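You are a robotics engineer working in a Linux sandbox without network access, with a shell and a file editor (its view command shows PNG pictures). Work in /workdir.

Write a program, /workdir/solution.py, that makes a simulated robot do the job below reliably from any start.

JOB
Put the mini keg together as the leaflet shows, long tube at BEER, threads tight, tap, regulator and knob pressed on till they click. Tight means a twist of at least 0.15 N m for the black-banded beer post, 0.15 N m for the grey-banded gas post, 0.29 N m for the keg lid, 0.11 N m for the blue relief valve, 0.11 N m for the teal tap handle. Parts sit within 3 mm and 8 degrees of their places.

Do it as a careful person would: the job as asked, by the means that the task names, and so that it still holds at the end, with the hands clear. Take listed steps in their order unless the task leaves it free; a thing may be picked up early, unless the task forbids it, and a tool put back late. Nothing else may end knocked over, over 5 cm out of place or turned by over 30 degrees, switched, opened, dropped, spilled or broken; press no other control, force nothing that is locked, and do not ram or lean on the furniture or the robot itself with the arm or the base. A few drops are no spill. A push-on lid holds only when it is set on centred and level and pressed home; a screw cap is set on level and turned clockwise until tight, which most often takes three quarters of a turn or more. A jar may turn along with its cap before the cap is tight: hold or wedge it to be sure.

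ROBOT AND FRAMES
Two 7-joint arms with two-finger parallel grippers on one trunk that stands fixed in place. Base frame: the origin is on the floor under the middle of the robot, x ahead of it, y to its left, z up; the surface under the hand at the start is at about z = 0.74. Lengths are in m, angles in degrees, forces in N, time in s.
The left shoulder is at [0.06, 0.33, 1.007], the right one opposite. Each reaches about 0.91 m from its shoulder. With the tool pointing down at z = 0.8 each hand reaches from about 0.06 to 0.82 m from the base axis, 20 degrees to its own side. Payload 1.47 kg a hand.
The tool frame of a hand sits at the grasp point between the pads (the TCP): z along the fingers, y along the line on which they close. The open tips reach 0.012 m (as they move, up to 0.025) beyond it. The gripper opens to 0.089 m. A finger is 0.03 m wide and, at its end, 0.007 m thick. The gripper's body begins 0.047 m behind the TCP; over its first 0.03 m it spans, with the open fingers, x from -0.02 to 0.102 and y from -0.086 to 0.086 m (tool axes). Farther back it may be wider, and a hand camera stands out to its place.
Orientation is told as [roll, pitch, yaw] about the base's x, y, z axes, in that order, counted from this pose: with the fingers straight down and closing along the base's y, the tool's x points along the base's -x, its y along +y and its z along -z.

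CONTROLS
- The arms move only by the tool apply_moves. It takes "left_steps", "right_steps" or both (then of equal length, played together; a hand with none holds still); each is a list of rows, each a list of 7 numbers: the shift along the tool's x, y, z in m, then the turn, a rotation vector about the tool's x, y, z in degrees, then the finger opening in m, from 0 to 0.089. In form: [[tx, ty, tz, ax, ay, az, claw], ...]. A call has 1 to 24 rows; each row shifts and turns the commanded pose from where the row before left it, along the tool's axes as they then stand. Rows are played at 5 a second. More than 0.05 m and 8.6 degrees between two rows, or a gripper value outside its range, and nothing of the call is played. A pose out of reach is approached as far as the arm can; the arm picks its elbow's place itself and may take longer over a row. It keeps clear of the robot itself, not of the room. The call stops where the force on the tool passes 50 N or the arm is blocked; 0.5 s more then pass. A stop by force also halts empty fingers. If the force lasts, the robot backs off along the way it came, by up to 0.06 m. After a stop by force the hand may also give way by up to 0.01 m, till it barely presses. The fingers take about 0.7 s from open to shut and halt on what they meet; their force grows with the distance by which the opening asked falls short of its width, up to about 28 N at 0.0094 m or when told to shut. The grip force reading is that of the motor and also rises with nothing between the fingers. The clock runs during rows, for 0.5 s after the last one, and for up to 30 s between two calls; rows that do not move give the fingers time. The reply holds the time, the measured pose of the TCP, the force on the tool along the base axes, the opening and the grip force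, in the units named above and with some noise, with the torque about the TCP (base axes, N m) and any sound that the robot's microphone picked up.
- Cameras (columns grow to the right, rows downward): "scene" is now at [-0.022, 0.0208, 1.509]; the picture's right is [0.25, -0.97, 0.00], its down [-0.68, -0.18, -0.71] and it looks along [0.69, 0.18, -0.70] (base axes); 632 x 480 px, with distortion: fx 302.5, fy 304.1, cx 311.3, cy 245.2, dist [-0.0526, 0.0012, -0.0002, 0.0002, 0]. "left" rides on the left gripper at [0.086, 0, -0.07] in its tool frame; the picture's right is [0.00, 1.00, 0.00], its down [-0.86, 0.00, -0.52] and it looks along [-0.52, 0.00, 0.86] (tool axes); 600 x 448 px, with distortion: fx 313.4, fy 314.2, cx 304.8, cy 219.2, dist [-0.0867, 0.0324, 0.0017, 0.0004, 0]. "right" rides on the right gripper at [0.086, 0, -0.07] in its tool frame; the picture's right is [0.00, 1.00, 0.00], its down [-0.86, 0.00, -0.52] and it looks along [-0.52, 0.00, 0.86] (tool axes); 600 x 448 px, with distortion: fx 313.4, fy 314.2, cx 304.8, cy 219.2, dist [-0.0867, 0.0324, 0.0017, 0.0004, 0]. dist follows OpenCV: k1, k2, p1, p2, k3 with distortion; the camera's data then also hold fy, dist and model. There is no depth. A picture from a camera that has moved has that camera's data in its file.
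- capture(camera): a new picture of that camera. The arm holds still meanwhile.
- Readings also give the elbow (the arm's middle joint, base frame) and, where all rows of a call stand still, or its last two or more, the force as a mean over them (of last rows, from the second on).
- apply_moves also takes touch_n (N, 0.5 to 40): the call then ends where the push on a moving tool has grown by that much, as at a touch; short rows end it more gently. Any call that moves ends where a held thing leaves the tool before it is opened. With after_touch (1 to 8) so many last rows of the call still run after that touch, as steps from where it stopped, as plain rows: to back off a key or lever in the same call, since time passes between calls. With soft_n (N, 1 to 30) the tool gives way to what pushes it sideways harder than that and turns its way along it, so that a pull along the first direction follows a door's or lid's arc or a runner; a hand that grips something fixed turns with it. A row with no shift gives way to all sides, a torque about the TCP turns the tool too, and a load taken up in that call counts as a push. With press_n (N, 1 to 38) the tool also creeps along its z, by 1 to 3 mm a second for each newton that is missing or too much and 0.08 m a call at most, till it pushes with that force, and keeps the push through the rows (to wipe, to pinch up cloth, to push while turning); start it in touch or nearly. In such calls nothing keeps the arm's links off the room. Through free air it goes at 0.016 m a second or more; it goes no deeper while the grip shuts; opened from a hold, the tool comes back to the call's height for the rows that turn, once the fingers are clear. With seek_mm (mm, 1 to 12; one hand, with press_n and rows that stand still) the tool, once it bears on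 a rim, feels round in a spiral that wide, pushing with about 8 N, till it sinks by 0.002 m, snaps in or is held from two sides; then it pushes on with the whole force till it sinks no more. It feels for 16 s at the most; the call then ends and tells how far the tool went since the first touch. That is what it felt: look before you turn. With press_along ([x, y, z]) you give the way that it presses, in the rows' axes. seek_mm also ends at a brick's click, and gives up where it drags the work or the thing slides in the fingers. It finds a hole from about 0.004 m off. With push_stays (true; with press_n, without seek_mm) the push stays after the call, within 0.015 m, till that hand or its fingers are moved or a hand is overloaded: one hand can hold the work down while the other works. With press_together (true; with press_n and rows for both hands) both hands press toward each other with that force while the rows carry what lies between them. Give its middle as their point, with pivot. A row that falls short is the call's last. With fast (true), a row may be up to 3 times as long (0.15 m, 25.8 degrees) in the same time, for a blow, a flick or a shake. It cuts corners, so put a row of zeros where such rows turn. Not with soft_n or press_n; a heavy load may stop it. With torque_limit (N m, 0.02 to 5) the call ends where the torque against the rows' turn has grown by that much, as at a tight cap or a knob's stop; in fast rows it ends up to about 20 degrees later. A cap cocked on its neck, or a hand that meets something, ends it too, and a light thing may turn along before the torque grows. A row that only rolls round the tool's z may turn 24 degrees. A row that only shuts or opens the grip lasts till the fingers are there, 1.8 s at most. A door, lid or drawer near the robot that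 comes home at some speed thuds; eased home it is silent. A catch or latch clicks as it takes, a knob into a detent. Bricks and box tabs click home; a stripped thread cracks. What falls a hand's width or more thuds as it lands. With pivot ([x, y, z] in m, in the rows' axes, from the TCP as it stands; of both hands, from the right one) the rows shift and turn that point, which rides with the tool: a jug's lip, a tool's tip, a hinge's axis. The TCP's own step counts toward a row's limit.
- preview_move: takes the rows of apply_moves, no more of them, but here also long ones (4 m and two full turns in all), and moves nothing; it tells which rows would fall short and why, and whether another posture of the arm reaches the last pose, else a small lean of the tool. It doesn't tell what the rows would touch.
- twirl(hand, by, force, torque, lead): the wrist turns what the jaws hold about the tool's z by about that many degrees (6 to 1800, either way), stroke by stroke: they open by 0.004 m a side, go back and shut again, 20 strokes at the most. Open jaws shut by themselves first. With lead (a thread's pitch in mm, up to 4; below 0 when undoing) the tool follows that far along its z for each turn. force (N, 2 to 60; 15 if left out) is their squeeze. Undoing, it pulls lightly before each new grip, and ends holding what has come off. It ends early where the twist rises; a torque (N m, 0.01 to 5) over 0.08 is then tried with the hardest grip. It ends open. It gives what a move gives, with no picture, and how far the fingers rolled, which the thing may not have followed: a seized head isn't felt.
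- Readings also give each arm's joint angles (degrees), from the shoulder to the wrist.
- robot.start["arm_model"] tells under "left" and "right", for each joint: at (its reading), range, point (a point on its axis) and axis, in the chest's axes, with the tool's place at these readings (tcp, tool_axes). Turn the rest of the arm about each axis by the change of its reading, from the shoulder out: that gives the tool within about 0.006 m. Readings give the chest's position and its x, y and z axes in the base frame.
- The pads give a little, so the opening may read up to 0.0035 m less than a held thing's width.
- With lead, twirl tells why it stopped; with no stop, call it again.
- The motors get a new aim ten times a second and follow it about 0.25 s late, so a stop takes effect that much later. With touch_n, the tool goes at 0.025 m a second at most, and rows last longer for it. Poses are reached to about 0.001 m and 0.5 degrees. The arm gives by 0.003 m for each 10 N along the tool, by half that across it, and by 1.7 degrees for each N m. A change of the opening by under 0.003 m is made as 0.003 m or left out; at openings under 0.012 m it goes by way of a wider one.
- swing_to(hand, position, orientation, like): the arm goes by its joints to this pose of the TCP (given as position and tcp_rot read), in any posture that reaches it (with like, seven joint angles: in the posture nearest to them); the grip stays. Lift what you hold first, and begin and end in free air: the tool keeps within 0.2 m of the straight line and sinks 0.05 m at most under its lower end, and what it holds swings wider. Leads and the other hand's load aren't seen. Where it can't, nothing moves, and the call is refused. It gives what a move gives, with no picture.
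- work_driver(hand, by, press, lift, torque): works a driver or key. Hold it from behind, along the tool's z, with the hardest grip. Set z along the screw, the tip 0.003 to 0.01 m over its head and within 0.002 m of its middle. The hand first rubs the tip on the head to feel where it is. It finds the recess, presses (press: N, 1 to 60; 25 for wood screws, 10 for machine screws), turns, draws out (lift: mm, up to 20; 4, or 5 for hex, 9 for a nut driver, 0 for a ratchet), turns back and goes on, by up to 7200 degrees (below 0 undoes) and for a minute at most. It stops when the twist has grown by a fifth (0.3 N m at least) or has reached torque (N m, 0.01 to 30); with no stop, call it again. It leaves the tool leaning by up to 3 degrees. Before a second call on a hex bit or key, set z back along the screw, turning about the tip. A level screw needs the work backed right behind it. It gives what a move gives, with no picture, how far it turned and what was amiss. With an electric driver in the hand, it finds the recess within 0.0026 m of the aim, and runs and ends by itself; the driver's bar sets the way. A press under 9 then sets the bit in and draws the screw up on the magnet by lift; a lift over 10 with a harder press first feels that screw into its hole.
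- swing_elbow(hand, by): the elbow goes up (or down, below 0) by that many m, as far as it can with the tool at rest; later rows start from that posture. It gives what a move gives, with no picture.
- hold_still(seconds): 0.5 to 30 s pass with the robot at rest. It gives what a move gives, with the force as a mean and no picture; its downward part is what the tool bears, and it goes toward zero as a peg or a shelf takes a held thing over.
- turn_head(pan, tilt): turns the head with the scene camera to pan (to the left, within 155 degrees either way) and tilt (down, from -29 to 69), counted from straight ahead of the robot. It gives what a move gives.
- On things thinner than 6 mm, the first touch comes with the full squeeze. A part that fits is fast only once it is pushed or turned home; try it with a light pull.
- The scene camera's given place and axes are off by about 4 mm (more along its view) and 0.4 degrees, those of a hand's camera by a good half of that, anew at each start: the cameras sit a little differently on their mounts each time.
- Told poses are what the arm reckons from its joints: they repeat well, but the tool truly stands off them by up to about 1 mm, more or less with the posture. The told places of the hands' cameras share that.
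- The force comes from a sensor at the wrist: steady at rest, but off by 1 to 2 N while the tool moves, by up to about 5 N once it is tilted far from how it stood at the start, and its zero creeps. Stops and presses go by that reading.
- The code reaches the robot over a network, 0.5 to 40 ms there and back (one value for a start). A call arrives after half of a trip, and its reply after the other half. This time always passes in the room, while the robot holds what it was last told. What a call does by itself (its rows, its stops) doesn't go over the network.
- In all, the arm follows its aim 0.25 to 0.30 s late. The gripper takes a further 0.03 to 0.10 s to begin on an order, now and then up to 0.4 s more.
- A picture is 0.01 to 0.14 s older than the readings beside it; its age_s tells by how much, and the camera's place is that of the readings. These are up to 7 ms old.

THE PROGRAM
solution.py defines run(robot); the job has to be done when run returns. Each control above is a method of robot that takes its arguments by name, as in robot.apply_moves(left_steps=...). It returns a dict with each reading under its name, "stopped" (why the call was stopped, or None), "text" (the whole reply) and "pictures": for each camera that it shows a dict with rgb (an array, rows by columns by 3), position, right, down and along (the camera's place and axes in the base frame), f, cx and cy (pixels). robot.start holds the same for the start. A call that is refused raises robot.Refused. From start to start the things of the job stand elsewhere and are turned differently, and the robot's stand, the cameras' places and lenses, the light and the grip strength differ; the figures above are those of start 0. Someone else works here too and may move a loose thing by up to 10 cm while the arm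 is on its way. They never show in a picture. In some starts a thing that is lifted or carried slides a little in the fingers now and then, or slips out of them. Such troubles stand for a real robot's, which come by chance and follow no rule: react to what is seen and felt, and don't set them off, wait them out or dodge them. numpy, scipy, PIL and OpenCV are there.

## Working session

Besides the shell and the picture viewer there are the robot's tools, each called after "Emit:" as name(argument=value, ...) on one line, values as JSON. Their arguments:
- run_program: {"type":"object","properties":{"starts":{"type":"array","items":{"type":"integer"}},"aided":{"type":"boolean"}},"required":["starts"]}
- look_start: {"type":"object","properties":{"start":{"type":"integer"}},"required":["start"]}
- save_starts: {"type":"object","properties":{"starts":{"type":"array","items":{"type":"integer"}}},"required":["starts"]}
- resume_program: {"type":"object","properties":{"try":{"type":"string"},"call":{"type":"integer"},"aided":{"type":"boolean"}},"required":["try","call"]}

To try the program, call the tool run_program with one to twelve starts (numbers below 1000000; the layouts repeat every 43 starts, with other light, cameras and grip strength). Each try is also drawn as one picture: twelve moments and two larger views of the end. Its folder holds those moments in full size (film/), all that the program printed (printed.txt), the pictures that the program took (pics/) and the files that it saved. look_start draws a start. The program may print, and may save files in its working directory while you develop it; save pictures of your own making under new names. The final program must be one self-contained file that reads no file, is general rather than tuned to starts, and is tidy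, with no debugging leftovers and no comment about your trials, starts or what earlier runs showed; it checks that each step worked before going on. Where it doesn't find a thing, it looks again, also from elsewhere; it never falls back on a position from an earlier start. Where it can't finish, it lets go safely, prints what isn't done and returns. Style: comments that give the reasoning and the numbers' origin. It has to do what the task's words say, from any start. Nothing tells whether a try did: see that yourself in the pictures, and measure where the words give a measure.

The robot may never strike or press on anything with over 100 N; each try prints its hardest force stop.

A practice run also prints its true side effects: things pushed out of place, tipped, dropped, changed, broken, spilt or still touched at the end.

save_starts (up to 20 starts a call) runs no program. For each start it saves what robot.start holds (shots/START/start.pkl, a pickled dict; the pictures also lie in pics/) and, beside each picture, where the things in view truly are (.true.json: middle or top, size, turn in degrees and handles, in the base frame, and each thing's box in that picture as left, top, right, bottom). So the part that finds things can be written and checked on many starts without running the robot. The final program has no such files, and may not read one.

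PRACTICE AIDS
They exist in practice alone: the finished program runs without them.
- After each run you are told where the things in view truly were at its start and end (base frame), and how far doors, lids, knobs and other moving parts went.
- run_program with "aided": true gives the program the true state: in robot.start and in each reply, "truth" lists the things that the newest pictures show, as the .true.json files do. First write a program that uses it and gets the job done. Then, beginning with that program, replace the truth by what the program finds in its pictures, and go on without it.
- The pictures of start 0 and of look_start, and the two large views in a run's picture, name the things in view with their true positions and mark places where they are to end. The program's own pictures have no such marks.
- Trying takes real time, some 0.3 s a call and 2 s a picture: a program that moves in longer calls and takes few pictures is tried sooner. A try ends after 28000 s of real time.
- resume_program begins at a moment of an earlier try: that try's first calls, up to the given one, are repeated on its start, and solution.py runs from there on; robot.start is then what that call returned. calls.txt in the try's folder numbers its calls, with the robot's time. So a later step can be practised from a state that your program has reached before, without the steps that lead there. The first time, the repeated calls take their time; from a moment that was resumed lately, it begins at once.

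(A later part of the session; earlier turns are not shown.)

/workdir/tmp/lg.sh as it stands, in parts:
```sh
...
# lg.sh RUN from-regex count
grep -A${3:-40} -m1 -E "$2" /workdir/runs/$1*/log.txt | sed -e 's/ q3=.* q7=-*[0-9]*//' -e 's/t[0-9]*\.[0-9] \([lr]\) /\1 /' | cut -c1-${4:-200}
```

View /workdir/tmp/a.png

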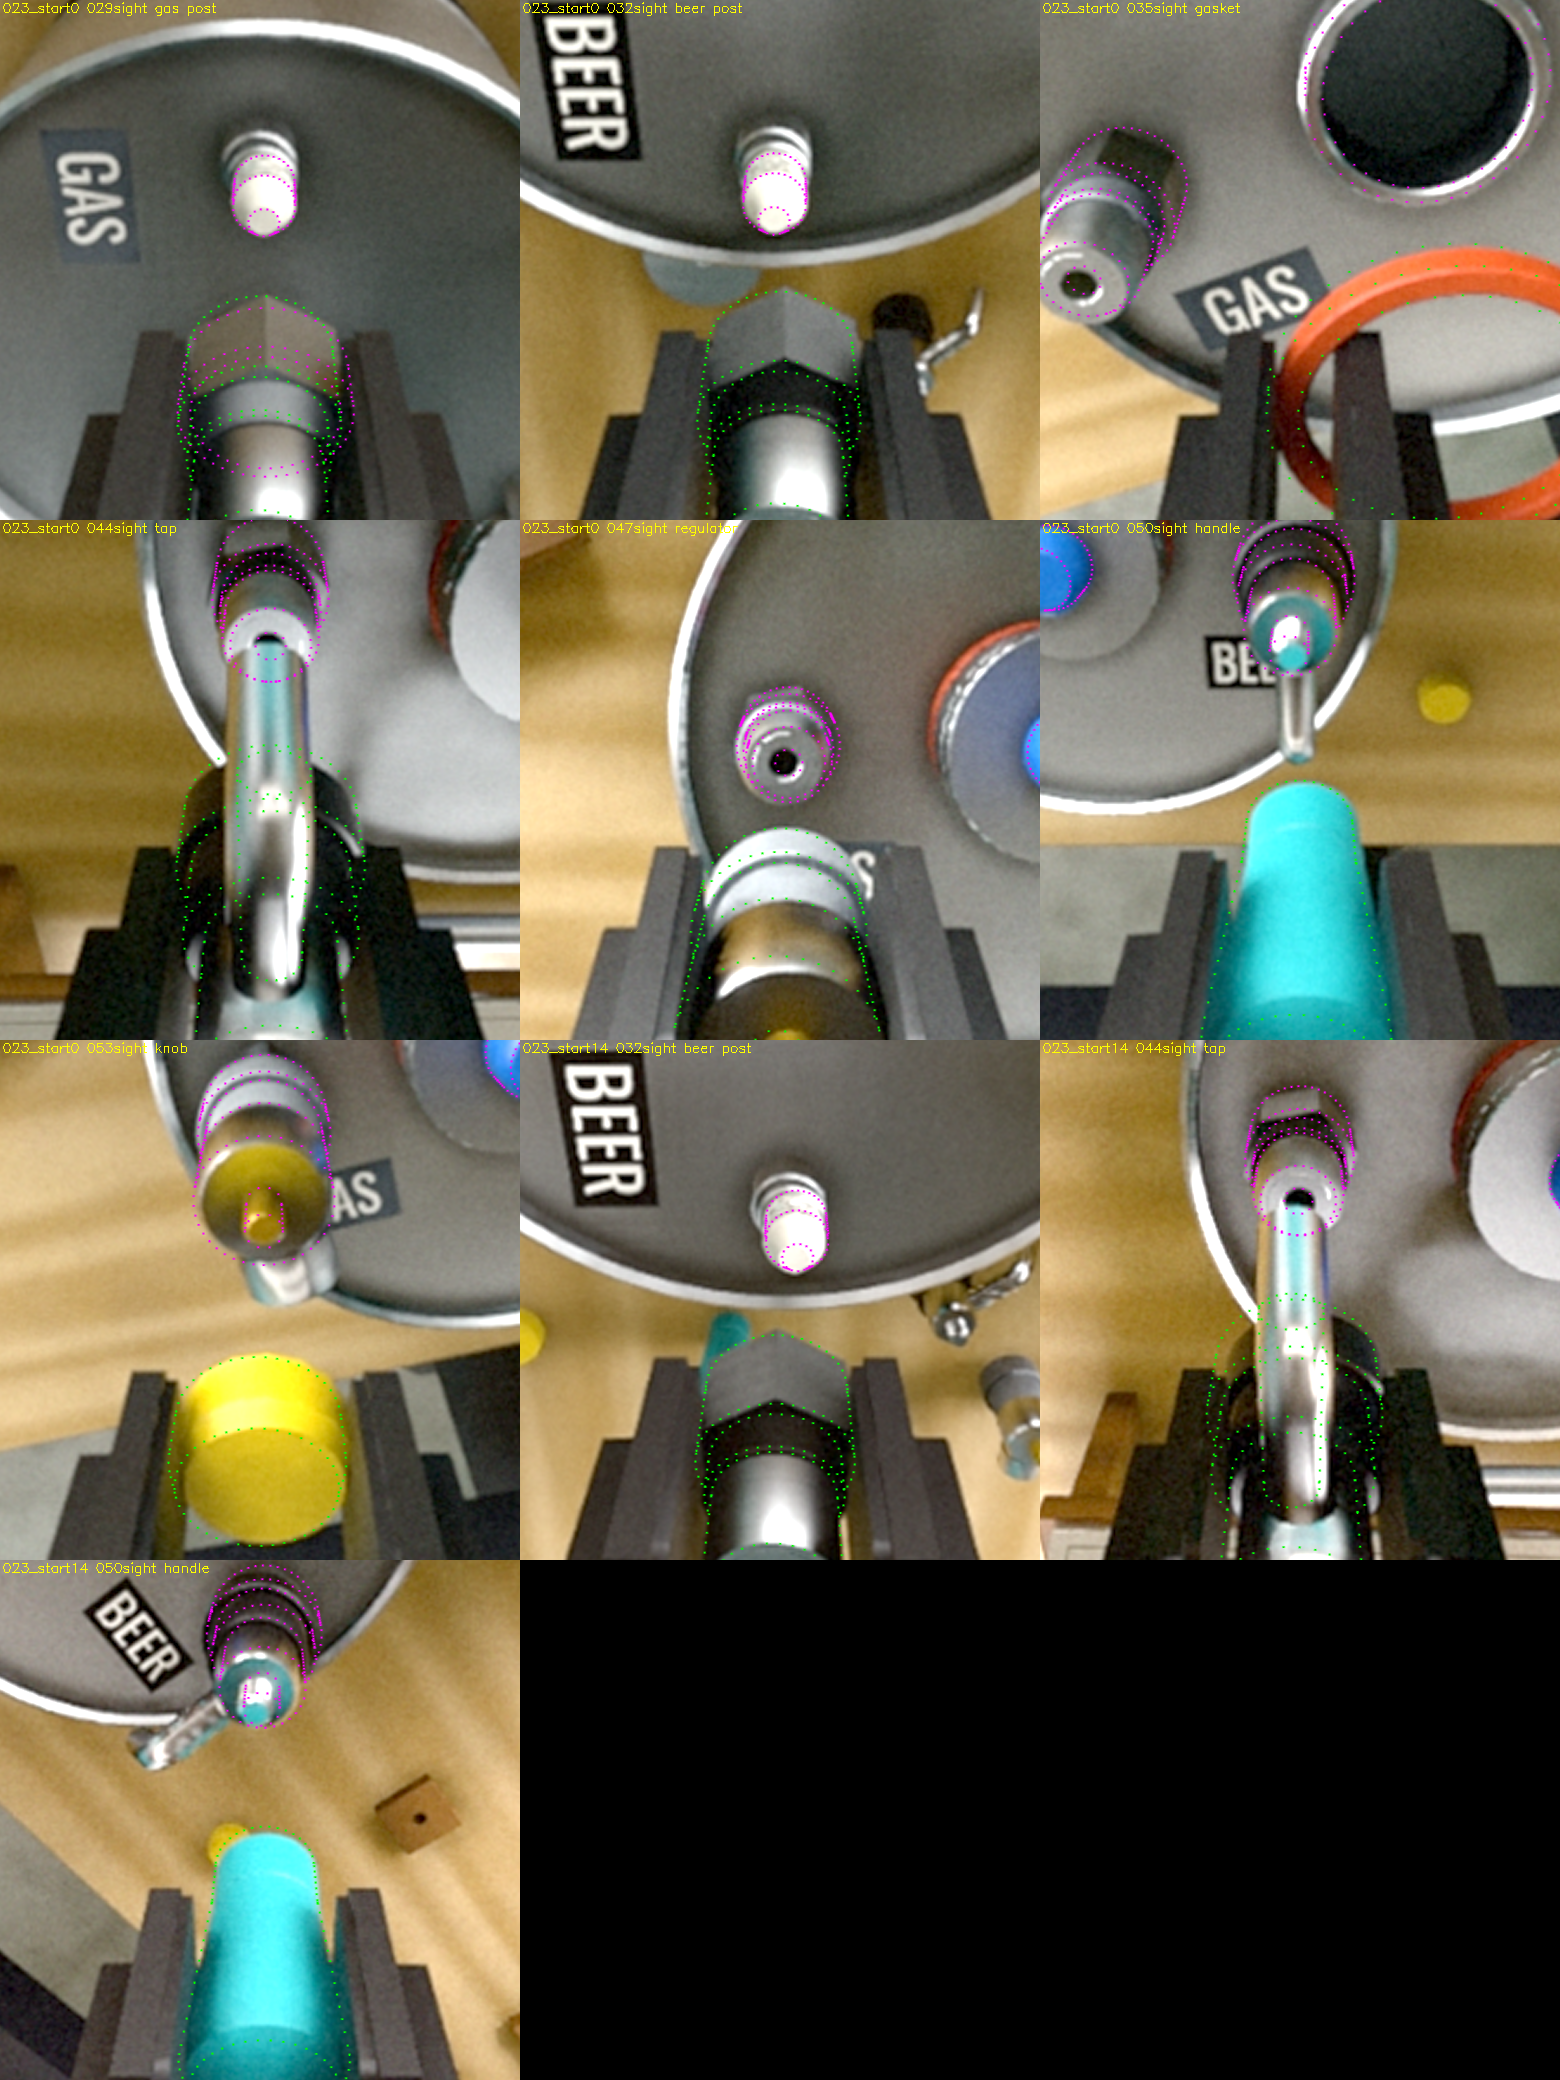

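```bash
cd /workdir; f() { sed -e 's/ q3=.* q7=-*[0-9]*//' -e 's/^#[0-9]* //' -e 's/press_=\[[^]]*\],*//' -e 's/the torque grew by the amount asked/TQ/' -e 's/the [a-z]* tool went since the first touch//' -e 's/it sank and bears again, or is held from two sides/SANK/' | cut -c1-190; }; grep -A4 -B1 seek_m runs/023_start14/log.txt | grep -v 'release\|rise\|screw\|stroke\|^--' | f; echo; awk '/== plan lid/,/== plan tap/' runs/023_start0/log.txt | grep -E 'lower|stroke|twist|plan' | f;  awk '/== plan tap/,0' runs/023_start0/log.txt | grep -E 'lower|stroke|twist|plan|press|snap' | f
```

```text
t119.8 l lower n7 touch_=7.0 0.5526 -0.0673 0.9512 h-37.4 t0.2 F-0.6,-0.1,0.6  g12.0/24 row 6: 
t122.8 l press n1 press_=8.0,seek_m=4.0 0.5512 -0.0669 0.9435 h-37.4 t-0.0 F-0.1,-0.2,0.4 T0.04,0.00,0.00 g12.0/24 row 1: SANK : [-0.0014, 0.0004, -0.0072]
t123.8 l press n2  0.5511 -0.0671 0.9435 h-37.4 t-0.0 F0.0,0.0,0.2 T0.02,0.01,0.00 g12.0/24 
      SET aim err [ 1.2 -0.1] heading frame [ 1.  -0.6] foot z 0.9087
t142.0 l lower n7 touch_=7.0 0.5528 0.0689 0.9506 h-22.4 t-0.0 F0.0,0.1,0.0  g12.0/24 row 7: 
t159.7 l press n1 press_=8.0,seek_m=4.0 0.5476 0.0689 0.9420 h-22.0 t0.5 F1.4,1.8,7.9 T0.10,-0.01,-0.01 g11.5/24  : [-0.0043, 0.0002, -0.0017]
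t160.7 l press n2  0.5475 0.0689 0.9420 h-22.4 t0.5 F3.1,0.2,5.0 T0.05,-0.07,0.00 g11.5/23 
      SET aim err [4.5 0.5] heading frame [ 4.  -2.1] foot z 0.9074
t246.1 l lower n19 touch_=7.0 0.5528 -0.0647 0.9476 h90.1 t0.0 F0.3,-0.1,0.8  g24.0/23 row 17: 
t250.5 l press n1 press_=8.0,seek_m=4.0 0.5498 -0.0654 0.9399 h89.9 t-0.3 F1.5,-0.5,0.2 T0.02,0.14,0.00 g24.0/24 row 1: SANK : [-0.0028, -0.0005, -0.0075]
t251.5 l press n2  0.5498 -0.0654 0.9399 h89.9 t-0.3 F1.0,-0.2,0.1 T0.02,0.14,0.00 g24.0/24 
      SET aim err [2.4 1. ] heading frame [1.  2.4] foot z 0.9043
t619.3 r lower n10 touch_=7.0 0.5501 -0.0659 0.9824 h-179.5 t0.1 F0.5,0.0,-0.6  g26.8/24 row 7: 
t630.0 r press n1 press_=8.0,seek_m=4.0 0.5470 -0.0683 0.9713 h179.6 t-0.7 F0.3,-1.3,1.7 T0.01,-0.01,-0.02 g26.8/24 row 1: SANK : [-0.0024, -0.0017, -0.0007]
t630.9 r press n2  0.5470 -0.0684 0.9714 h179.6 t-0.7 F0.7,-0.8,0.4 T0.04,0.05,-0.01 g26.8/24 
      SET aim err [2.2 3.1] heading frame [-2.2  3.2] foot z 0.9278
t633.1 r press n8 press_=26.0, 0.5481 -0.0689 0.9678 h179.3 t-1.5 F-8.0,-7.5,24.0 T-0.17,0.18,-0.07 g26.8/24  heard: snap
t634.1 r press n2  0.5478 -0.0692 0.9677 h179.3 t-1.6 F-0.8,-2.9,12.4 T0.08,0.04,-0.02 g26.8/24 

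== plan lid left cost 0.3 tilt 0 width 58 pick [ 0.564  -0.087   0.7662 30.      0.    ] place [ 0.5997  0.0987  0.9422 45.      0.    ]
t362.4 l lower n5 touch_=7.0 0.6001 0.0998 0.9408 h44.9 t-0.4 F-2.5,0.3,4.6  g56.6/28 
t368.4 l stroke n10 torque=0.07,fast=1.0 0.5988 0.1003 0.9365 h176.9 t-0.3 F-5.8,0.9,1.3 T0.02,0.15,0.04 g56.6/11 
t380.4 l stroke n14 torque=0.07,fast=1.0 0.6005 0.1005 0.9359 h176.9 t-0.3 F-0.6,1.2,0.4 T0.04,-0.02,0.03 g57.8/13 
t392.4 l stroke n14 torque=0.07,fast=1.0 0.5983 0.1004 0.9343 h176.8 t-0.1 F-3.8,2.5,3.6 T0.06,0.02,0.06 g56.6/13 
t402.8 l stroke n14 torque=0.07,fast=1.0 0.5999 0.1008 0.9307 h-127.1 t-0.2 F-0.6,0.5,0.5 T0.05,0.01,-0.16 g57.8/13 row 13: TQ
t403.8 l twist n1  0.6000 0.1007 0.9308 h-126.5 t-0.2 F0.0,-0.1,0.5 T0.01,0.00,0.00 g66.1/0 
t405.0 l twist n3  0.6000 0.1008 0.9307 h-126.5 t-0.2 F0.0,-0.1,0.6 T0.01,0.00,0.01 g66.1/0 
t406.7 l twist n1  0.5999 0.1008 0.9307 h-126.5 t-0.2 F1.3,-0.8,0.8 T-0.18,-0.29,-0.05 g57.8/28 
t407.9 l twist n3  0.5999 0.1008 0.9306 h-126.5 t-0.2 F1.6,-1.2,0.7 T0.19,0.17,0.01 g57.8/28 
t409.0 l stroke n24 torque=0.38 0.5997 0.1004 0.9306 h-129.1 t-0.5 F0.8,0.4,-0.1 T-0.06,-0.07,-0.40 g57.8/28 row 3: TQ
t410.2 l twist n3  0.5996 0.1004 0.9306 h-128.7 t-0.5 F1.0,-1.4,0.1 T0.17,0.20,-0.28 g57.8/27 
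t411.2 l twist n1  0.5998 0.1006 0.9306 h-128.2 t-0.5 F0.1,-0.3,0.5 T0.04,0.01,0.01 g66.9/0 
t412.4 l twist n3  0.5998 0.1005 0.9306 h-128.2 t-0.5 F0.1,-0.3,0.4 T0.04,0.01,0.01 g66.9/0 
t414.0 l twist n1  0.5998 0.1005 0.9306 h-128.2 t-0.5 F-2.0,0.6,1.9 T0.02,-0.04,0.03 g57.8/28 
t415.2 l twist n3  0.5998 0.1005 0.9305 h-128.2 t-0.5 F1.4,-1.3,0.5 T-0.08,-0.25,-0.04 g57.8/28 
t416.1 l stroke n24 torque=0.33 0.5998 0.1005 0.9305 h-128.9 t-0.2 F-1.6,1.0,1.8 T0.30,0.23,-0.24 g57.8/28 row 2: TQ
t417.3 l twist n3  0.5998 0.1005 0.9304 h-128.7 t-0.2 F-2.1,0.9,2.1 T0.15,0.13,-0.09 g57.8/28 
t418.3 l twist n1  0.5998 0.1005 0.9304 h-128.2 t-0.2 F0.0,-0.6,0.2 T0.10,0.00,0.00 g66.9/0 
t419.5 l twist n3  0.5998 0.1005 0.9304 h-128.2 t-0.2 F-0.2,-0.6,0.4 T0.08,-0.03,0.00 g66.9/0 
t421.1 l twist n1  0.5998 0.1005 0.9304 h-128.2 t-0.2 F-1.7,0.4,1.9 T0.03,0.03,0.01 g57.8/28 
t422.3 l twist n3  0.5998 0.1005 0.9302 h-128.2 t-0.2 F-1.6,0.1,0.4 T-0.22,-0.45,-0.06 g57.8/27 
t423.2 l stroke n24 torque=0.32 0.5997 0.1004 0.9303 h-129.1 t-0.3 F0.4,-0.3,0.2 T-0.14,-0.34,-0.35 g57.8/28 row 2: TQ
t424.4 l twist n3  0.5997 0.1004 0.9302 h-128.8 t-0.2 F0.5,-1.0,0.2 T-0.20,-0.37,-0.25 g57.8/28 
t425.4 l twist n1  0.5997 0.1003 0.9303 h-128.3 t-0.2 F-0.3,-0.4,0.6 T0.05,-0.05,0.00 g66.9/0 
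t426.6 l twist n3  0.5997 0.1003 0.9304 h-128.3 t-0.2 F-0.1,-0.6,0.4 T0.08,-0.02,0.01 g66.9/0 
t428.4 l twist n1  0.5997 0.1003 0.9303 h-128.3 t-0.2 F0.0,-0.5,0.3 T-0.23,-0.49,-0.07 g57.8/28 
t429.6 l twist n3  0.5997 0.1003 0.9302 h-128.3 t-0.2 F0.5,-0.9,0.2 T-0.15,-0.42,-0.08 g57.8/28 
t430.5 l stroke n24 torque=0.29 0.5999 0.1006 0.9302 h-129.3 t-0.2 F2.4,-0.5,0.1 T0.02,-0.03,-0.44 g57.8/28 row 2: TQ
t431.7 l twist n3  0.5999 0.1006 0.9301 h-129.0 t-0.2 F1.9,-0.6,0.1 T-0.07,-0.30,-0.29 g57.8/28 
t432.7 l twist n1  0.5999 0.1006 0.9301 h-128.5 t-0.2 F-0.2,-0.4,0.1 T0.06,-0.02,0.00 g66.9/0 
t433.9 l twist n3  0.5999 0.1006 0.9301 h-128.5 t-0.2 F-0.1,-0.4,0.2 T0.05,-0.01,0.00 g66.9/0 
t435.6 l twist n1  0.5999 0.1006 0.9301 h-128.5 t-0.2 F2.0,-1.5,0.3 T0.20,0.14,-0.01 g57.8/28 
t436.8 l twist n3  0.5999 0.1006 0.9299 h-128.6 t-0.2 F1.5,-1.3,0.4 T0.05,-0.09,-0.06 g57.8/28 
t437.8 l stroke n24 torque=0.32 0.5997 0.1004 0.9300 h-129.7 t-0.2 F-0.2,0.6,0.2 T-0.21,-0.33,-0.40 g57.8/28 row 3: TQ
t438.9 l twist n3  0.5997 0.1003 0.9299 h-129.3 t-0.1 F0.7,-0.9,0.0 T-0.14,-0.20,-0.29 g57.8/28 
t439.9 l twist n1  0.5999 0.1005 0.9300 h-128.8 t-0.1 F0.0,0.1,0.1 T-0.03,0.00,0.00 g66.9/0 
t441.1 l twist n3  0.5999 0.1005 0.9300 h-128.8 t-0.1 F0.1,-0.1,0.2 T0.01,0.02,0.00 g66.9/0 
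t442.7 l twist n1  0.5999 0.1005 0.9300 h-128.8 t-0.1 F-2.0,1.1,1.8 T-0.12,-0.09,0.03 g57.8/28 
t443.9 l twist n3  0.5999 0.1005 0.9299 h-128.8 t-0.1 F-1.6,0.7,2.2 T0.20,0.33,0.07 g57.8/28 
t444.9 l stroke n24 torque=0.31 0.5998 0.1005 0.9298 h-129.9 t-0.3 F-1.9,1.2,0.3 T-0.19,-0.34,-0.31 g57.8/28 row 3: TQ
t446.1 l twist n3  0.5998 0.1006 0.9296 h-129.5 t-0.2 F-1.9,0.6,2.0 T0.08,0.11,-0.15 g57.8/28 
t447.0 l twist n1  0.5999 0.1006 0.9298 h-129.0 t-0.2 F-0.2,-0.5,0.7 T0.08,-0.03,0.00 g66.9/0 
t448.2 l twist n3  0.5998 0.1005 0.9296 h-129.0 t-0.2 F0.0,-0.2,0.5 T0.04,0.00,0.01 g66.9/0 
t449.8 l twist n1  0.5998 0.1006 0.9296 h-129.0 t-0.2 F-0.2,0.1,0.7 T-0.35,-0.47,-0.09 g57.8/28 
t451.0 l twist n3  0.5998 0.1006 0.9295 h-129.0 t-0.2 F1.0,-0.8,0.4 T-0.18,-0.38,-0.08 g57.8/28 
t451.9 l stroke n24 torque=0.29 0.6001 0.1009 0.9295 h-130.0 t-0.2 F1.8,0.2,0.3 T0.28,0.23,-0.29 g57.8/28 row 3: TQ
t453.1 l twist n3  0.6000 0.1008 0.9294 h-129.7 t-0.2 F1.2,-0.3,0.4 T-0.10,-0.26,-0.28 g57.8/27 
t454.1 l twist n1  0.6000 0.1008 0.9294 h-129.2 t-0.2 F0.1,-0.4,0.3 T0.06,0.01,0.01 g66.9/0 
t455.3 l twist n3  0.6000 0.1008 0.9294 h-129.2 t-0.2 F-0.1,-0.3,0.7 T0.05,-0.01,0.01 g66.9/0 
t456.9 l twist n1  0.6000 0.1008 0.9293 h-129.2 t-0.2 F1.3,-1.6,0.3 T0.45,0.41,0.03 g57.8/27 
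t458.1 l twist n3  0.6000 0.1008 0.9292 h-129.2 t-0.2 F1.9,-1.8,0.4 T0.10,-0.14,-0.09 g57.8/28 
t459.0 l stroke n24 torque=0.27 0.6001 0.1009 0.9293 h-129.9 t-0.2 F-2.2,2.1,0.2 T-0.17,-0.26,-0.25 g57.8/28 row 2: TQ
t460.2 l twist n3  0.6001 0.1009 0.9292 h-129.7 t-0.2 F0.3,-0.6,0.5 T0.43,0.42,-0.07 g57.8/28 
t461.2 l twist n1  0.6001 0.1008 0.9292 h-129.7 t-0.2 F-0.1,-0.5,0.3 T0.07,-0.01,0.00 g66.9/0 
t462.4 l twist n3  0.6001 0.1009 0.9292 h-129.7 t-0.2 F-0.1,-0.3,0.6 T0.04,-0.01,0.00 g66.9/0 
t464.0 l twist n1  0.6001 0.1009 0.9291 h-129.7 t-0.2 F-0.4,0.2,0.6 T-0.36,-0.48,-0.06 g57.8/27 
t465.2 l twist n3  0.6000 0.1012 0.9290 h-129.6 t-0.2 F1.5,-1.0,0.3 T0.33,0.40,0.05 g57.8/28 
t466.2 l stroke n24 torque=0.33 0.5997 0.1008 0.9291 h-130.6 t-0.3 F-1.9,0.7,0.7 T0.19,0.13,-0.32 g57.8/28 row 3: TQ
t467.4 l twist n3  0.5997 0.1008 0.9291 h-130.3 t-0.2 F-3.0,0.3,2.1 T0.13,0.13,-0.13 g57.8/28 
t468.4 l twist n1  0.5999 0.1011 0.9291 h-129.8 t-0.2 F-0.1,-0.2,0.4 T0.03,-0.02,0.00 g66.9/0 
t469.6 l twist n3  0.6000 0.1011 0.9292 h-129.8 t-0.2 F-0.1,-0.2,0.3 T0.02,-0.03,0.01 g66.9/0 
t471.1 l twist n1  0.5999 0.1011 0.9292 h-129.8 t-0.2 F0.4,-0.5,0.9 T0.36,0.44,0.05 g57.8/28 
t472.3 l twist n3  0.5999 0.1011 0.9290 h-129.8 t-0.2 F0.6,-0.6,0.3 T-0.26,-0.43,-0.08 g57.8/28 
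t473.2 l stroke n24 torque=0.29 0.6001 0.1013 0.9290 h-130.6 t-0.2 F-1.1,1.8,0.9 T0.06,0.11,-0.31 g57.8/28 row 2: TQ
t474.4 l twist n3  0.6000 0.1012 0.9289 h-130.3 t-0.1 F-1.7,1.1,2.1 T0.10,0.14,-0.13 g57.8/28 
t475.4 l twist n1  0.6000 0.1012 0.9290 h-129.7 t-0.2 F0.0,-0.2,0.7 T0.03,0.00,0.01 g66.9/0 
t476.6 l twist n3  0.6000 0.1012 0.9289 h-129.7 t-0.2 F-0.1,-0.3,0.5 T0.04,-0.01,0.00 g66.9/0 
t478.2 l twist n1  0.6000 0.1012 0.9289 h-129.7 t-0.1 F0.2,-0.3,0.6 T-0.31,-0.49,-0.06 g57.8/28 
t479.4 l twist n3  0.6000 0.1012 0.9288 h-129.7 t-0.1 F-0.7,0.1,1.9 T0.32,0.38,0.06 g57.8/28 
t480.3 l stroke n24 torque=0.32 0.5999 0.1011 0.9289 h-130.6 t-0.3 F-1.9,1.7,1.2 T0.18,0.08,-0.30 g57.8/28 row 3: TQ
t481.5 l twist n3  0.5999 0.1011 0.9288 h-130.3 t-0.2 F0.4,-1.2,0.5 T-0.18,-0.36,-0.24 g57.8/28 
t482.5 l twist n1  0.5999 0.1011 0.9287 h-129.7 t-0.2 F-0.5,-0.2,0.5 T0.03,-0.08,0.01 g66.9/0 
t483.7 l twist n3  0.5999 0.1011 0.9288 h-129.8 t-0.2 F-0.1,-0.2,0.4 T0.03,-0.02,0.00 g66.9/0 
t485.3 l twist n1  0.5999 0.1011 0.9287 h-129.7 t-0.2 F-2.3,0.9,0.8 T-0.33,-0.43,0.00 g57.8/28 
t486.5 l twist n3  0.5999 0.1011 0.9286 h-129.7 t-0.2 F1.7,-1.5,0.3 T0.17,0.07,-0.02 g57.8/28 
t487.4 l stroke n24 torque=0.35 0.5999 0.1011 0.9287 h-130.6 t-0.3 F-1.1,1.1,0.4 T0.26,0.14,-0.22 g57.8/27 row 2: TQ
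t488.6 l twist n3  0.5999 0.1011 0.9286 h-130.2 t-0.2 F0.8,-1.1,0.5 T-0.08,-0.26,-0.25 g57.8/28 
t489.6 l twist n1  0.5999 0.1011 0.9285 h-129.7 t-0.2 F-0.3,0.0,0.3 T0.00,-0.05,0.00 g66.9/0 
t490.8 l twist n3  0.5999 0.1011 0.9285 h-129.7 t-0.2 F-0.4,-0.3,0.2 T0.04,-0.06,0.00 g66.9/0 
t492.4 l twist n1  0.5999 0.1011 0.9285 h-129.7 t-0.2 F1.0,-1.0,0.4 T0.35,0.37,0.05 g57.8/28 
t493.6 l twist n3  0.5999 0.1009 0.9282 h-129.7 t-0.2 F-2.3,0.8,1.8 T-0.01,-0.03,0.05 g57.8/28 
t494.4 l stroke n24 torque=0.32 0.6001 0.1011 0.9282 h-130.5 t-0.2 F0.5,0.6,0.6 T-0.27,-0.37,-0.32 g57.8/28 row 2: TQ
t495.6 l twist n3  0.6000 0.1011 0.9280 h-130.2 t-0.1 F-0.6,0.8,1.7 T0.28,0.34,-0.06 g57.8/27 
t496.6 l twist n1  0.6001 0.1010 0.9281 h-129.7 t-0.1 F-0.2,-0.3,0.2 T0.04,-0.02,0.00 g66.9/0 
t497.8 l twist n3  0.6000 0.1011 0.9280 h-129.7 t-0.1 F-0.2,-0.3,0.4 T0.04,-0.04,0.00 g66.9/0 
t499.4 l twist n1  0.6000 0.1011 0.9280 h-129.7 t-0.1 F-1.7,0.5,2.5 T0.25,0.31,0.08 g57.8/28 
t500.6 l twist n3  0.6000 0.1011 0.9278 h-129.7 t-0.1 F-0.9,0.0,0.3 T-0.33,-0.54,-0.06 g57.8/28 
t501.5 l stroke n24 torque=0.32 0.6001 0.1012 0.9279 h-130.5 t-0.2 F0.8,-0.3,0.7 T0.15,-0.06,-0.39 g57.8/28 row 2: TQ
t502.7 l twist n3  0.6001 0.1011 0.9278 h-130.2 t-0.1 F-0.9,-0.3,1.5 T0.44,0.40,-0.09 g57.8/28 
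t503.7 l twist n1  0.6001 0.1011 0.9279 h-129.7 t-0.1 F-0.3,-0.6,0.1 T0.10,-0.05,0.01 g66.9/0 
t504.9 l twist n3  0.6001 0.1011 0.9278 h-129.7 t-0.1 F-0.3,-0.2,0.3 T0.03,-0.04,0.01 g66.9/0 
t506.5 l twist n1  0.6001 0.1011 0.9277 h-129.7 t-0.1 F-1.8,0.9,1.3 T-0.20,-0.16,-0.01 g57.8/28 
t507.7 l twist n3  0.6003 0.1011 0.9278 h-129.7 t-0.1 F-0.4,-0.1,0.1 T-0.35,-0.56,-0.06 g57.8/28 
t508.6 l stroke n24 torque=0.31 0.6004 0.1013 0.9278 h-130.4 t-0.1 F1.2,-0.4,0.5 T0.05,-0.15,-0.37 g57.8/27 row 2: TQ
t509.8 l twist n3  0.6004 0.1013 0.9277 h-130.1 t-0.1 F-1.9,1.6,1.3 T-0.07,-0.23,-0.07 g57.8/28 
t510.8 l twist n1  0.6004 0.1013 0.9277 h-129.6 t-0.1 F0.0,-0.4,0.2 T0.06,0.00,0.01 g66.9/0 
t512.0 l twist n3  0.6004 0.1013 0.9277 h-129.6 t-0.1 F-0.1,-0.2,0.3 T0.02,-0.02,0.01 g66.9/0 
t513.5 l twist n1  0.6004 0.1013 0.9276 h-129.6 t-0.1 F-1.9,0.5,2.0 T0.13,0.10,0.05 g57.8/28 
t514.7 l twist n3  0.6004 0.1013 0.9275 h-129.6 t-0.0 F-2.2,1.0,1.0 T-0.24,-0.25,-0.02 g57.8/28 
t515.7 l stroke n24 torque=0.35 0.6002 0.1011 0.9275 h-130.6 t-0.1 F0.3,-0.4,0.5 T0.45,0.39,-0.28 g57.8/28 row 2: TQ
t516.9 l twist n3  0.6002 0.1011 0.9274 h-130.3 t-0.0 F-1.1,-0.6,1.9 T0.39,0.41,-0.13 g57.8/27 
t517.9 l twist n1  0.6003 0.1012 0.9276 h-129.7 t-0.0 F0.0,-0.3,0.8 T0.04,0.02,0.01 g66.9/0 
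t519.1 l twist n3  0.6003 0.1013 0.9275 h-129.8 t-0.0 F-0.1,-0.4,0.5 T0.06,-0.01,0.00 g66.9/0 
t520.6 l twist n1  0.6004 0.1013 0.9275 h-129.8 t-0.0 F-0.7,0.0,0.5 T-0.31,-0.51,-0.05 g57.8/27 
t521.8 l twist n3  0.6004 0.1013 0.9273 h-129.8 t-0.0 F1.5,-1.4,0.6 T0.00,-0.15,-0.04 g57.8/28 
t522.8 l stroke n24 torque=0.33 0.6002 0.1010 0.9274 h-130.8 t-0.2 F-2.7,1.9,0.4 T0.00,-0.14,-0.29 g57.8/28 row 3: TQ
t524.0 l twist n3  0.6002 0.1010 0.9274 h-130.4 t-0.0 F-2.4,0.4,0.7 T-0.27,-0.46,-0.15 g57.8/28 
t525.0 l twist n1  0.6002 0.1010 0.9274 h-129.9 t-0.0 F-0.1,-0.6,0.3 T0.09,-0.01,0.00 g66.9/0 
t526.2 l twist n3  0.6001 0.1010 0.9274 h-129.9 t-0.0 F-0.2,-0.5,0.3 T0.07,-0.03,0.00 g66.9/0 
t527.7 l twist n1  0.6002 0.1010 0.9273 h-129.9 t-0.0 F-2.1,0.9,2.1 T-0.02,-0.01,0.05 g57.8/27 
t528.9 l twist n3  0.5998 0.1008 0.9273 h-129.9 t-0.0 F-2.5,1.3,1.3 T-0.28,-0.26,0.03 g57.8/28 
t529.9 l stroke n24 torque=0.34 0.6001 0.1011 0.9273 h-130.8 t-0.0 F-0.9,0.9,0.5 T-0.29,-0.49,-0.28 g57.8/28 row 3: TQ
t531.1 l twist n3  0.6000 0.1010 0.9272 h-130.5 t-0.0 F2.5,-1.2,0.7 T-0.07,-0.06,-0.28 g57.8/28 
t532.1 l twist n1  0.6000 0.1010 0.9272 h-130.0 t-0.0 F0.0,-0.8,0.3 T0.12,0.00,0.01 g66.9/0 
t533.2 l twist n3  0.6000 0.1010 0.9272 h-130.0 t-0.0 F0.2,-0.7,0.4 T0.12,0.04,0.01 g66.9/0 
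t534.8 l twist n1  0.6000 0.1011 0.9271 h-130.0 t-0.0 F0.2,-0.8,1.6 T0.46,0.51,0.06 g57.8/28 
t536.0 l twist n3  0.6000 0.1011 0.9271 h-130.0 t-0.0 F0.4,-1.2,0.6 T-0.14,-0.45,-0.07 g57.8/28 
t536.9 l stroke n24 torque=0.3 0.6001 0.1011 0.9272 h-131.1 t0.0 F0.9,0.0,0.2 T0.12,-0.05,-0.54 g57.8/28 row 2: TQ
t538.1 l twist n3  0.6000 0.1010 0.9271 h-130.5 t0.1 F1.2,-0.9,0.3 T-0.07,-0.19,-0.37 g57.8/27 
== plan valve left cost 3.1 tilt -10 width 21 pick [  0.4479   0.0829   0.7747 225.     -10.    ] place [  0.6011   0.1002   0.9577   0.     -10.    ]
t558.7 l lower n5 touch_=7.0 0.6020 0.0990 0.9575 h-0.1 t-9.8 F-2.5,0.9,6.1  g20.9/28 
t566.1 l stroke n16 torque=0.07,fast=1.0 0.5976 0.1000 0.9544 h177.2 t-9.6 F-8.8,4.3,5.0 T0.22,0.24,0.06 g20.5/11 
t578.9 l stroke n24 torque=0.07,fast=1.0 0.6002 0.1003 0.9552 h-147.7 t-10.0 F0.0,1.8,0.6 T0.10,-0.05,0.04 g20.9/9 
t580.1 l stroke n3 torque=0.07,fast=1.0 0.6001 0.1001 0.9552 h176.9 t-10.2 F-0.8,3.2,-1.0 T0.17,0.01,0.05 g20.9/9 
t592.7 l stroke n24 torque=0.07,fast=1.0 0.5999 0.1001 0.9562 h-147.4 t-10.2 F0.5,2.5,1.8 T0.15,-0.07,0.02 g20.9/9 
t593.9 l stroke n3 torque=0.07,fast=1.0 0.5997 0.1002 0.9561 h176.8 t-10.2 F1.6,3.9,3.5 T0.21,-0.04,0.05 g20.9/9 
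t607.9 l stroke n24 torque=0.07,fast=1.0 0.5967 0.0981 0.9539 h-145.9 t-9.8 F-0.5,0.5,0.0 T0.13,0.03,-0.04 g20.9/9 row 24: TQ
t608.9 l twist n1  0.5979 0.0980 0.9537 h-145.4 t-9.7 F-0.1,-0.4,0.3 T0.07,-0.01,0.02 g31.2/0 
t610.1 l twist n3  0.5979 0.0980 0.9537 h-145.4 t-9.7 F-0.4,-0.5,0.0 T0.08,-0.06,0.01 g31.2/0 
t611.1 l twist n1  0.5976 0.0984 0.9538 h-145.4 t-9.7 F-1.8,0.9,0.5 T0.11,0.00,0.03 g20.9/28 
t612.3 l twist n3  0.5976 0.0984 0.9538 h-145.4 t-9.7 F-1.9,1.3,0.2 T0.12,-0.01,0.02 g20.9/28 
t613.4 l stroke n19 torque=0.14 0.5975 0.0985 0.9538 h-147.4 t-9.9 F-1.2,0.6,0.1 T0.03,0.01,-0.02 g20.9/28 row 3: TQ
t614.6 l twist n3  0.5975 0.0985 0.9538 h-147.4 t-9.9 F-0.6,-0.3,0.3 T0.08,-0.01,-0.02 g20.9/28 
t615.6 l twist n1  0.5975 0.0985 0.9538 h-147.4 t-9.9 F-0.1,-0.7,0.1 T0.10,-0.02,0.02 g30.4/0 
t616.8 l twist n3  0.5975 0.0985 0.9538 h-147.4 t-9.9 F-0.2,-0.8,0.2 T0.11,-0.03,0.02 g30.4/0 
t617.8 l twist n1  0.5975 0.0985 0.9538 h-147.4 t-9.9 F-0.1,-0.7,0.0 T0.12,-0.01,0.02 g20.9/28 
t619.0 l twist n3  0.5975 0.0985 0.9538 h-147.4 t-9.9 F-0.1,-0.6,0.3 T0.10,0.00,0.02 g20.9/28 
t620.2 l stroke n18 torque=0.14 0.5974 0.0986 0.9540 h-151.2 t-9.9 F-0.6,-0.4,0.4 T0.07,0.01,-0.01 g20.9/28 row 3: TQ
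t621.4 l twist n3  0.5974 0.0986 0.9540 h-151.2 t-9.9 F-0.9,-0.5,0.4 T0.10,-0.05,0.00 g20.9/28 
t622.4 l twist n1  0.5974 0.0986 0.9540 h-151.2 t-9.9 F-0.1,-0.7,0.4 T0.11,-0.01,0.02 g30.4/0 
t623.6 l twist n3  0.5974 0.0986 0.9540 h-151.2 t-9.9 F0.0,-0.9,0.2 T0.14,0.00,0.02 g30.4/0 
t624.8 l twist n1  0.5974 0.0987 0.9540 h-151.2 t-9.9 F-0.1,-0.9,0.3 T0.14,0.01,0.02 g20.9/28 
t626.0 l twist n3  0.5974 0.0986 0.9540 h-151.2 t-9.9 F-0.1,-0.5,0.5 T0.09,0.01,0.02 g20.9/27 
t627.0 l stroke n16 torque=0.14 0.5974 0.0987 0.9540 h-152.9 t-9.8 F-0.2,0.0,0.1 T0.12,0.01,-0.10 g20.9/27 row 3: TQ
t628.2 l twist n3  0.5974 0.0987 0.9540 h-152.9 t-9.8 F-0.3,-0.1,0.1 T0.11,0.01,-0.10 g20.9/28 
t629.2 l twist n1  0.5975 0.0985 0.9542 h-152.5 t-9.8 F-0.1,-0.3,0.3 T0.04,0.00,0.01 g30.4/0 
t630.4 l twist n3  0.5975 0.0985 0.9542 h-152.5 t-9.8 F0.0,-0.5,0.4 T0.08,0.01,0.02 g30.4/0 
t631.4 l twist n1  0.5974 0.0987 0.9543 h-152.5 t-9.8 F-0.3,0.1,0.3 T0.05,0.03,0.02 g20.5/28 
t632.6 l twist n3  0.5974 0.0987 0.9543 h-152.5 t-9.8 F-0.7,0.2,0.2 T0.06,-0.04,0.02 g20.5/28 
t633.5 l stroke n16 torque=0.14 0.5974 0.0987 0.9543 h-153.4 t-9.7 F0.1,-0.2,0.1 T0.17,0.02,-0.12 g20.5/27 row 2: TQ
t634.7 l twist n3  0.5974 0.0987 0.9543 h-153.4 t-9.7 F-0.3,-0.4,0.4 T0.17,0.01,-0.12 g20.5/28 
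== plan tap right cost 2.2 tilt -5 width 27 pick [ 0.6635 -0.1351  0.784  44.     -5.    ] place [   0.6006    0.0314    0.972  -179.8549   -5.    ]
== plan tap right cost 2.2 tilt -5 width 27 pick [ 0.6635 -0.1351  0.784  44.     -5.    ] place [   0.6006    0.0314    0.972  -179.8549   -5.    ]
t661.3 r lower n10 touch_=7.0 0.6014 0.0319 0.9716 h-179.4 t-4.9 F-1.6,-1.0,4.8  g27.0/28 
t663.5 r press n8 press_=26.0, 0.6025 0.0321 0.9664 h-179.5 t-5.6 F-6.6,-6.0,23.7 T-0.18,0.16,0.02 g27.0/28  heard: snap
t664.5 r press n2  0.6021 0.0319 0.9663 h-179.5 t-5.8 F-1.1,-1.0,13.6 T0.00,-0.08,0.04 g27.0/28 
== plan regulator right cost 3.2 tilt 20 width 28 pick [   0.6439   -0.2441    0.7864 -223.       20.    ] place [   0.6005    0.1677    0.9744 -359.8549   20.    ]
t689.1 r lower n10 touch_=7.0 0.5989 0.1671 0.9744 h0.2 t19.8 F-0.3,1.9,2.9  g27.7/29 
t691.2 r press n8 press_=26.0, 0.5990 0.1674 0.9731 h0.1 t20.7 F-4.8,-1.9,25.2 T-0.27,0.05,0.01 g27.7/28  heard: snap
t692.2 r press n2  0.5989 0.1673 0.9731 h0.1 t20.8 F1.9,2.8,16.6 T-0.19,-0.08,0.03 g27.7/28 
== plan handle left cost 0.6 tilt 0 width 26 pick [  0.417    0.008    0.7909 345.       0.    ] place [0.6    0.0295 1.0399 0.     0.    ]
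t719.5 l lower n6 touch_=7.0 0.5996 0.0315 1.0353 h-0.2 t-0.1 F-0.3,-0.6,0.2  g25.1/28 
t723.2 l stroke n9 torque=0.07,fast=1.0 0.6003 0.0316 1.0331 h171.2 t-0.0 F-5.2,2.1,0.4 T0.14,0.01,0.03 g25.1/10 
t731.1 l stroke n14 torque=0.07,fast=1.0 0.6000 0.0301 1.0337 h83.1 t-0.2 F-0.5,-1.2,0.3 T0.07,-0.04,0.00 g25.5/9 row 4: TQ
t732.1 l twist n1  0.6000 0.0301 1.0337 h83.1 t-0.1 F0.0,-0.4,0.5 T0.06,0.01,0.02 g35.3/0 
t733.3 l twist n3  0.6000 0.0301 1.0337 h83.1 t-0.1 F-0.3,-0.4,0.2 T0.06,-0.04,0.02 g35.3/0 
t734.3 l twist n1  0.5999 0.0301 1.0338 h83.1 t-0.1 F-0.4,-0.3,0.3 T0.05,-0.04,0.02 g25.5/28 
t735.5 l twist n3  0.5999 0.0301 1.0338 h83.1 t-0.1 F-0.3,-0.4,0.5 T0.07,-0.02,0.01 g25.5/27 
t740.9 l stroke n24 torque=0.13 0.5994 0.0303 1.0336 h35.0 t-0.1 F-5.5,0.9,1.4 T0.15,0.10,0.04 g25.5/28 
t742.1 l twist n3  0.5994 0.0303 1.0336 h35.0 t-0.0 F-5.7,1.0,1.1 T0.16,0.04,0.05 g25.5/28 
t746.7 l stroke n10 torque=0.07,fast=1.0 0.6020 0.0315 1.0326 h170.9 t-0.2 F-3.4,0.1,2.2 T0.10,0.04,0.03 g25.1/10 
t758.1 l stroke n14 torque=0.07,fast=1.0 0.6020 0.0314 1.0288 h171.0 t-0.2 F-1.1,-1.0,0.5 T0.04,0.03,0.02 g25.1/8 
t768.5 l stroke n14 torque=0.07,fast=1.0 0.6021 0.0318 1.0278 h171.1 t-0.0 F-0.7,-2.2,0.3 T0.16,-0.03,0.04 g25.1/8 
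t776.4 l stroke n14 torque=0.07,fast=1.0 0.6005 0.0311 1.0292 h77.5 t-0.1 F-0.2,0.0,0.4 T0.11,0.04,-0.09 g25.1/8 row 3: TQ
t777.4 l twist n1  0.6004 0.0308 1.0294 h78.0 t-0.1 F-0.1,-0.9,0.3 T0.13,0.00,0.02 g35.3/0 
t778.6 l twist n3  0.6004 0.0309 1.0293 h78.0 t-0.1 F0.1,-0.9,0.7 T0.15,0.02,0.01 g35.3/0 
t779.6 l twist n1  0.6004 0.0309 1.0294 h78.0 t-0.1 F0.1,-0.9,0.6 T0.13,0.03,0.01 g24.7/28 
t780.8 l twist n3  0.6004 0.0309 1.0294 h78.0 t-0.1 F-0.1,-0.9,0.7 T0.14,0.00,0.01 g24.7/27 
t781.9 l stroke n24 torque=0.14 0.6003 0.0309 1.0294 h75.3 t-0.1 F-0.1,-0.6,0.1 T0.11,-0.04,-0.12 g24.7/28 row 3: TQ
t783.0 l twist n3  0.6003 0.0309 1.0294 h75.4 t-0.1 F-0.3,-0.3,0.1 T0.07,-0.02,-0.13 g24.7/28 
== plan knob left cost 1.7 tilt 0 width 28 pick [  0.472   -0.049    0.7678 345.       0.    ] place [  0.6      0.1677   1.0078 345.       0.    ]
t803.1 l lower n10 touch_=7.0 0.5988 0.1674 1.0160 h-14.8 t-0.2 F-0.6,-0.7,0.0  g27.0/28 row 8: 
t811.2 l press n1 press_=8.0,seek_m=4.0 0.5974 0.1695 1.0079 h-14.6 t1.0 F-1.8,1.3,1.3 T0.16,0.05,0.02 g27.0/28 row 1: SANK : [-0.0014, 0.0021, -0.0001]
t812.2 l press n2  0.5975 0.1695 1.0079 h-14.6 t1.0 F-1.7,1.3,1.1 T0.16,0.04,0.02 g27.0/29 
t814.4 l press n8 press_=26.0, 0.5988 0.1693 1.0013 h-14.6 t2.1 F-7.1,4.2,22.0 T0.17,0.13,0.01 g27.0/28  heard: snap
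t815.4 l press n2  0.5987 0.1693 1.0013 h-14.5 t2.1 F0.8,1.0,11.7 T0.02,-0.08,0.02 g27.0/28 
```

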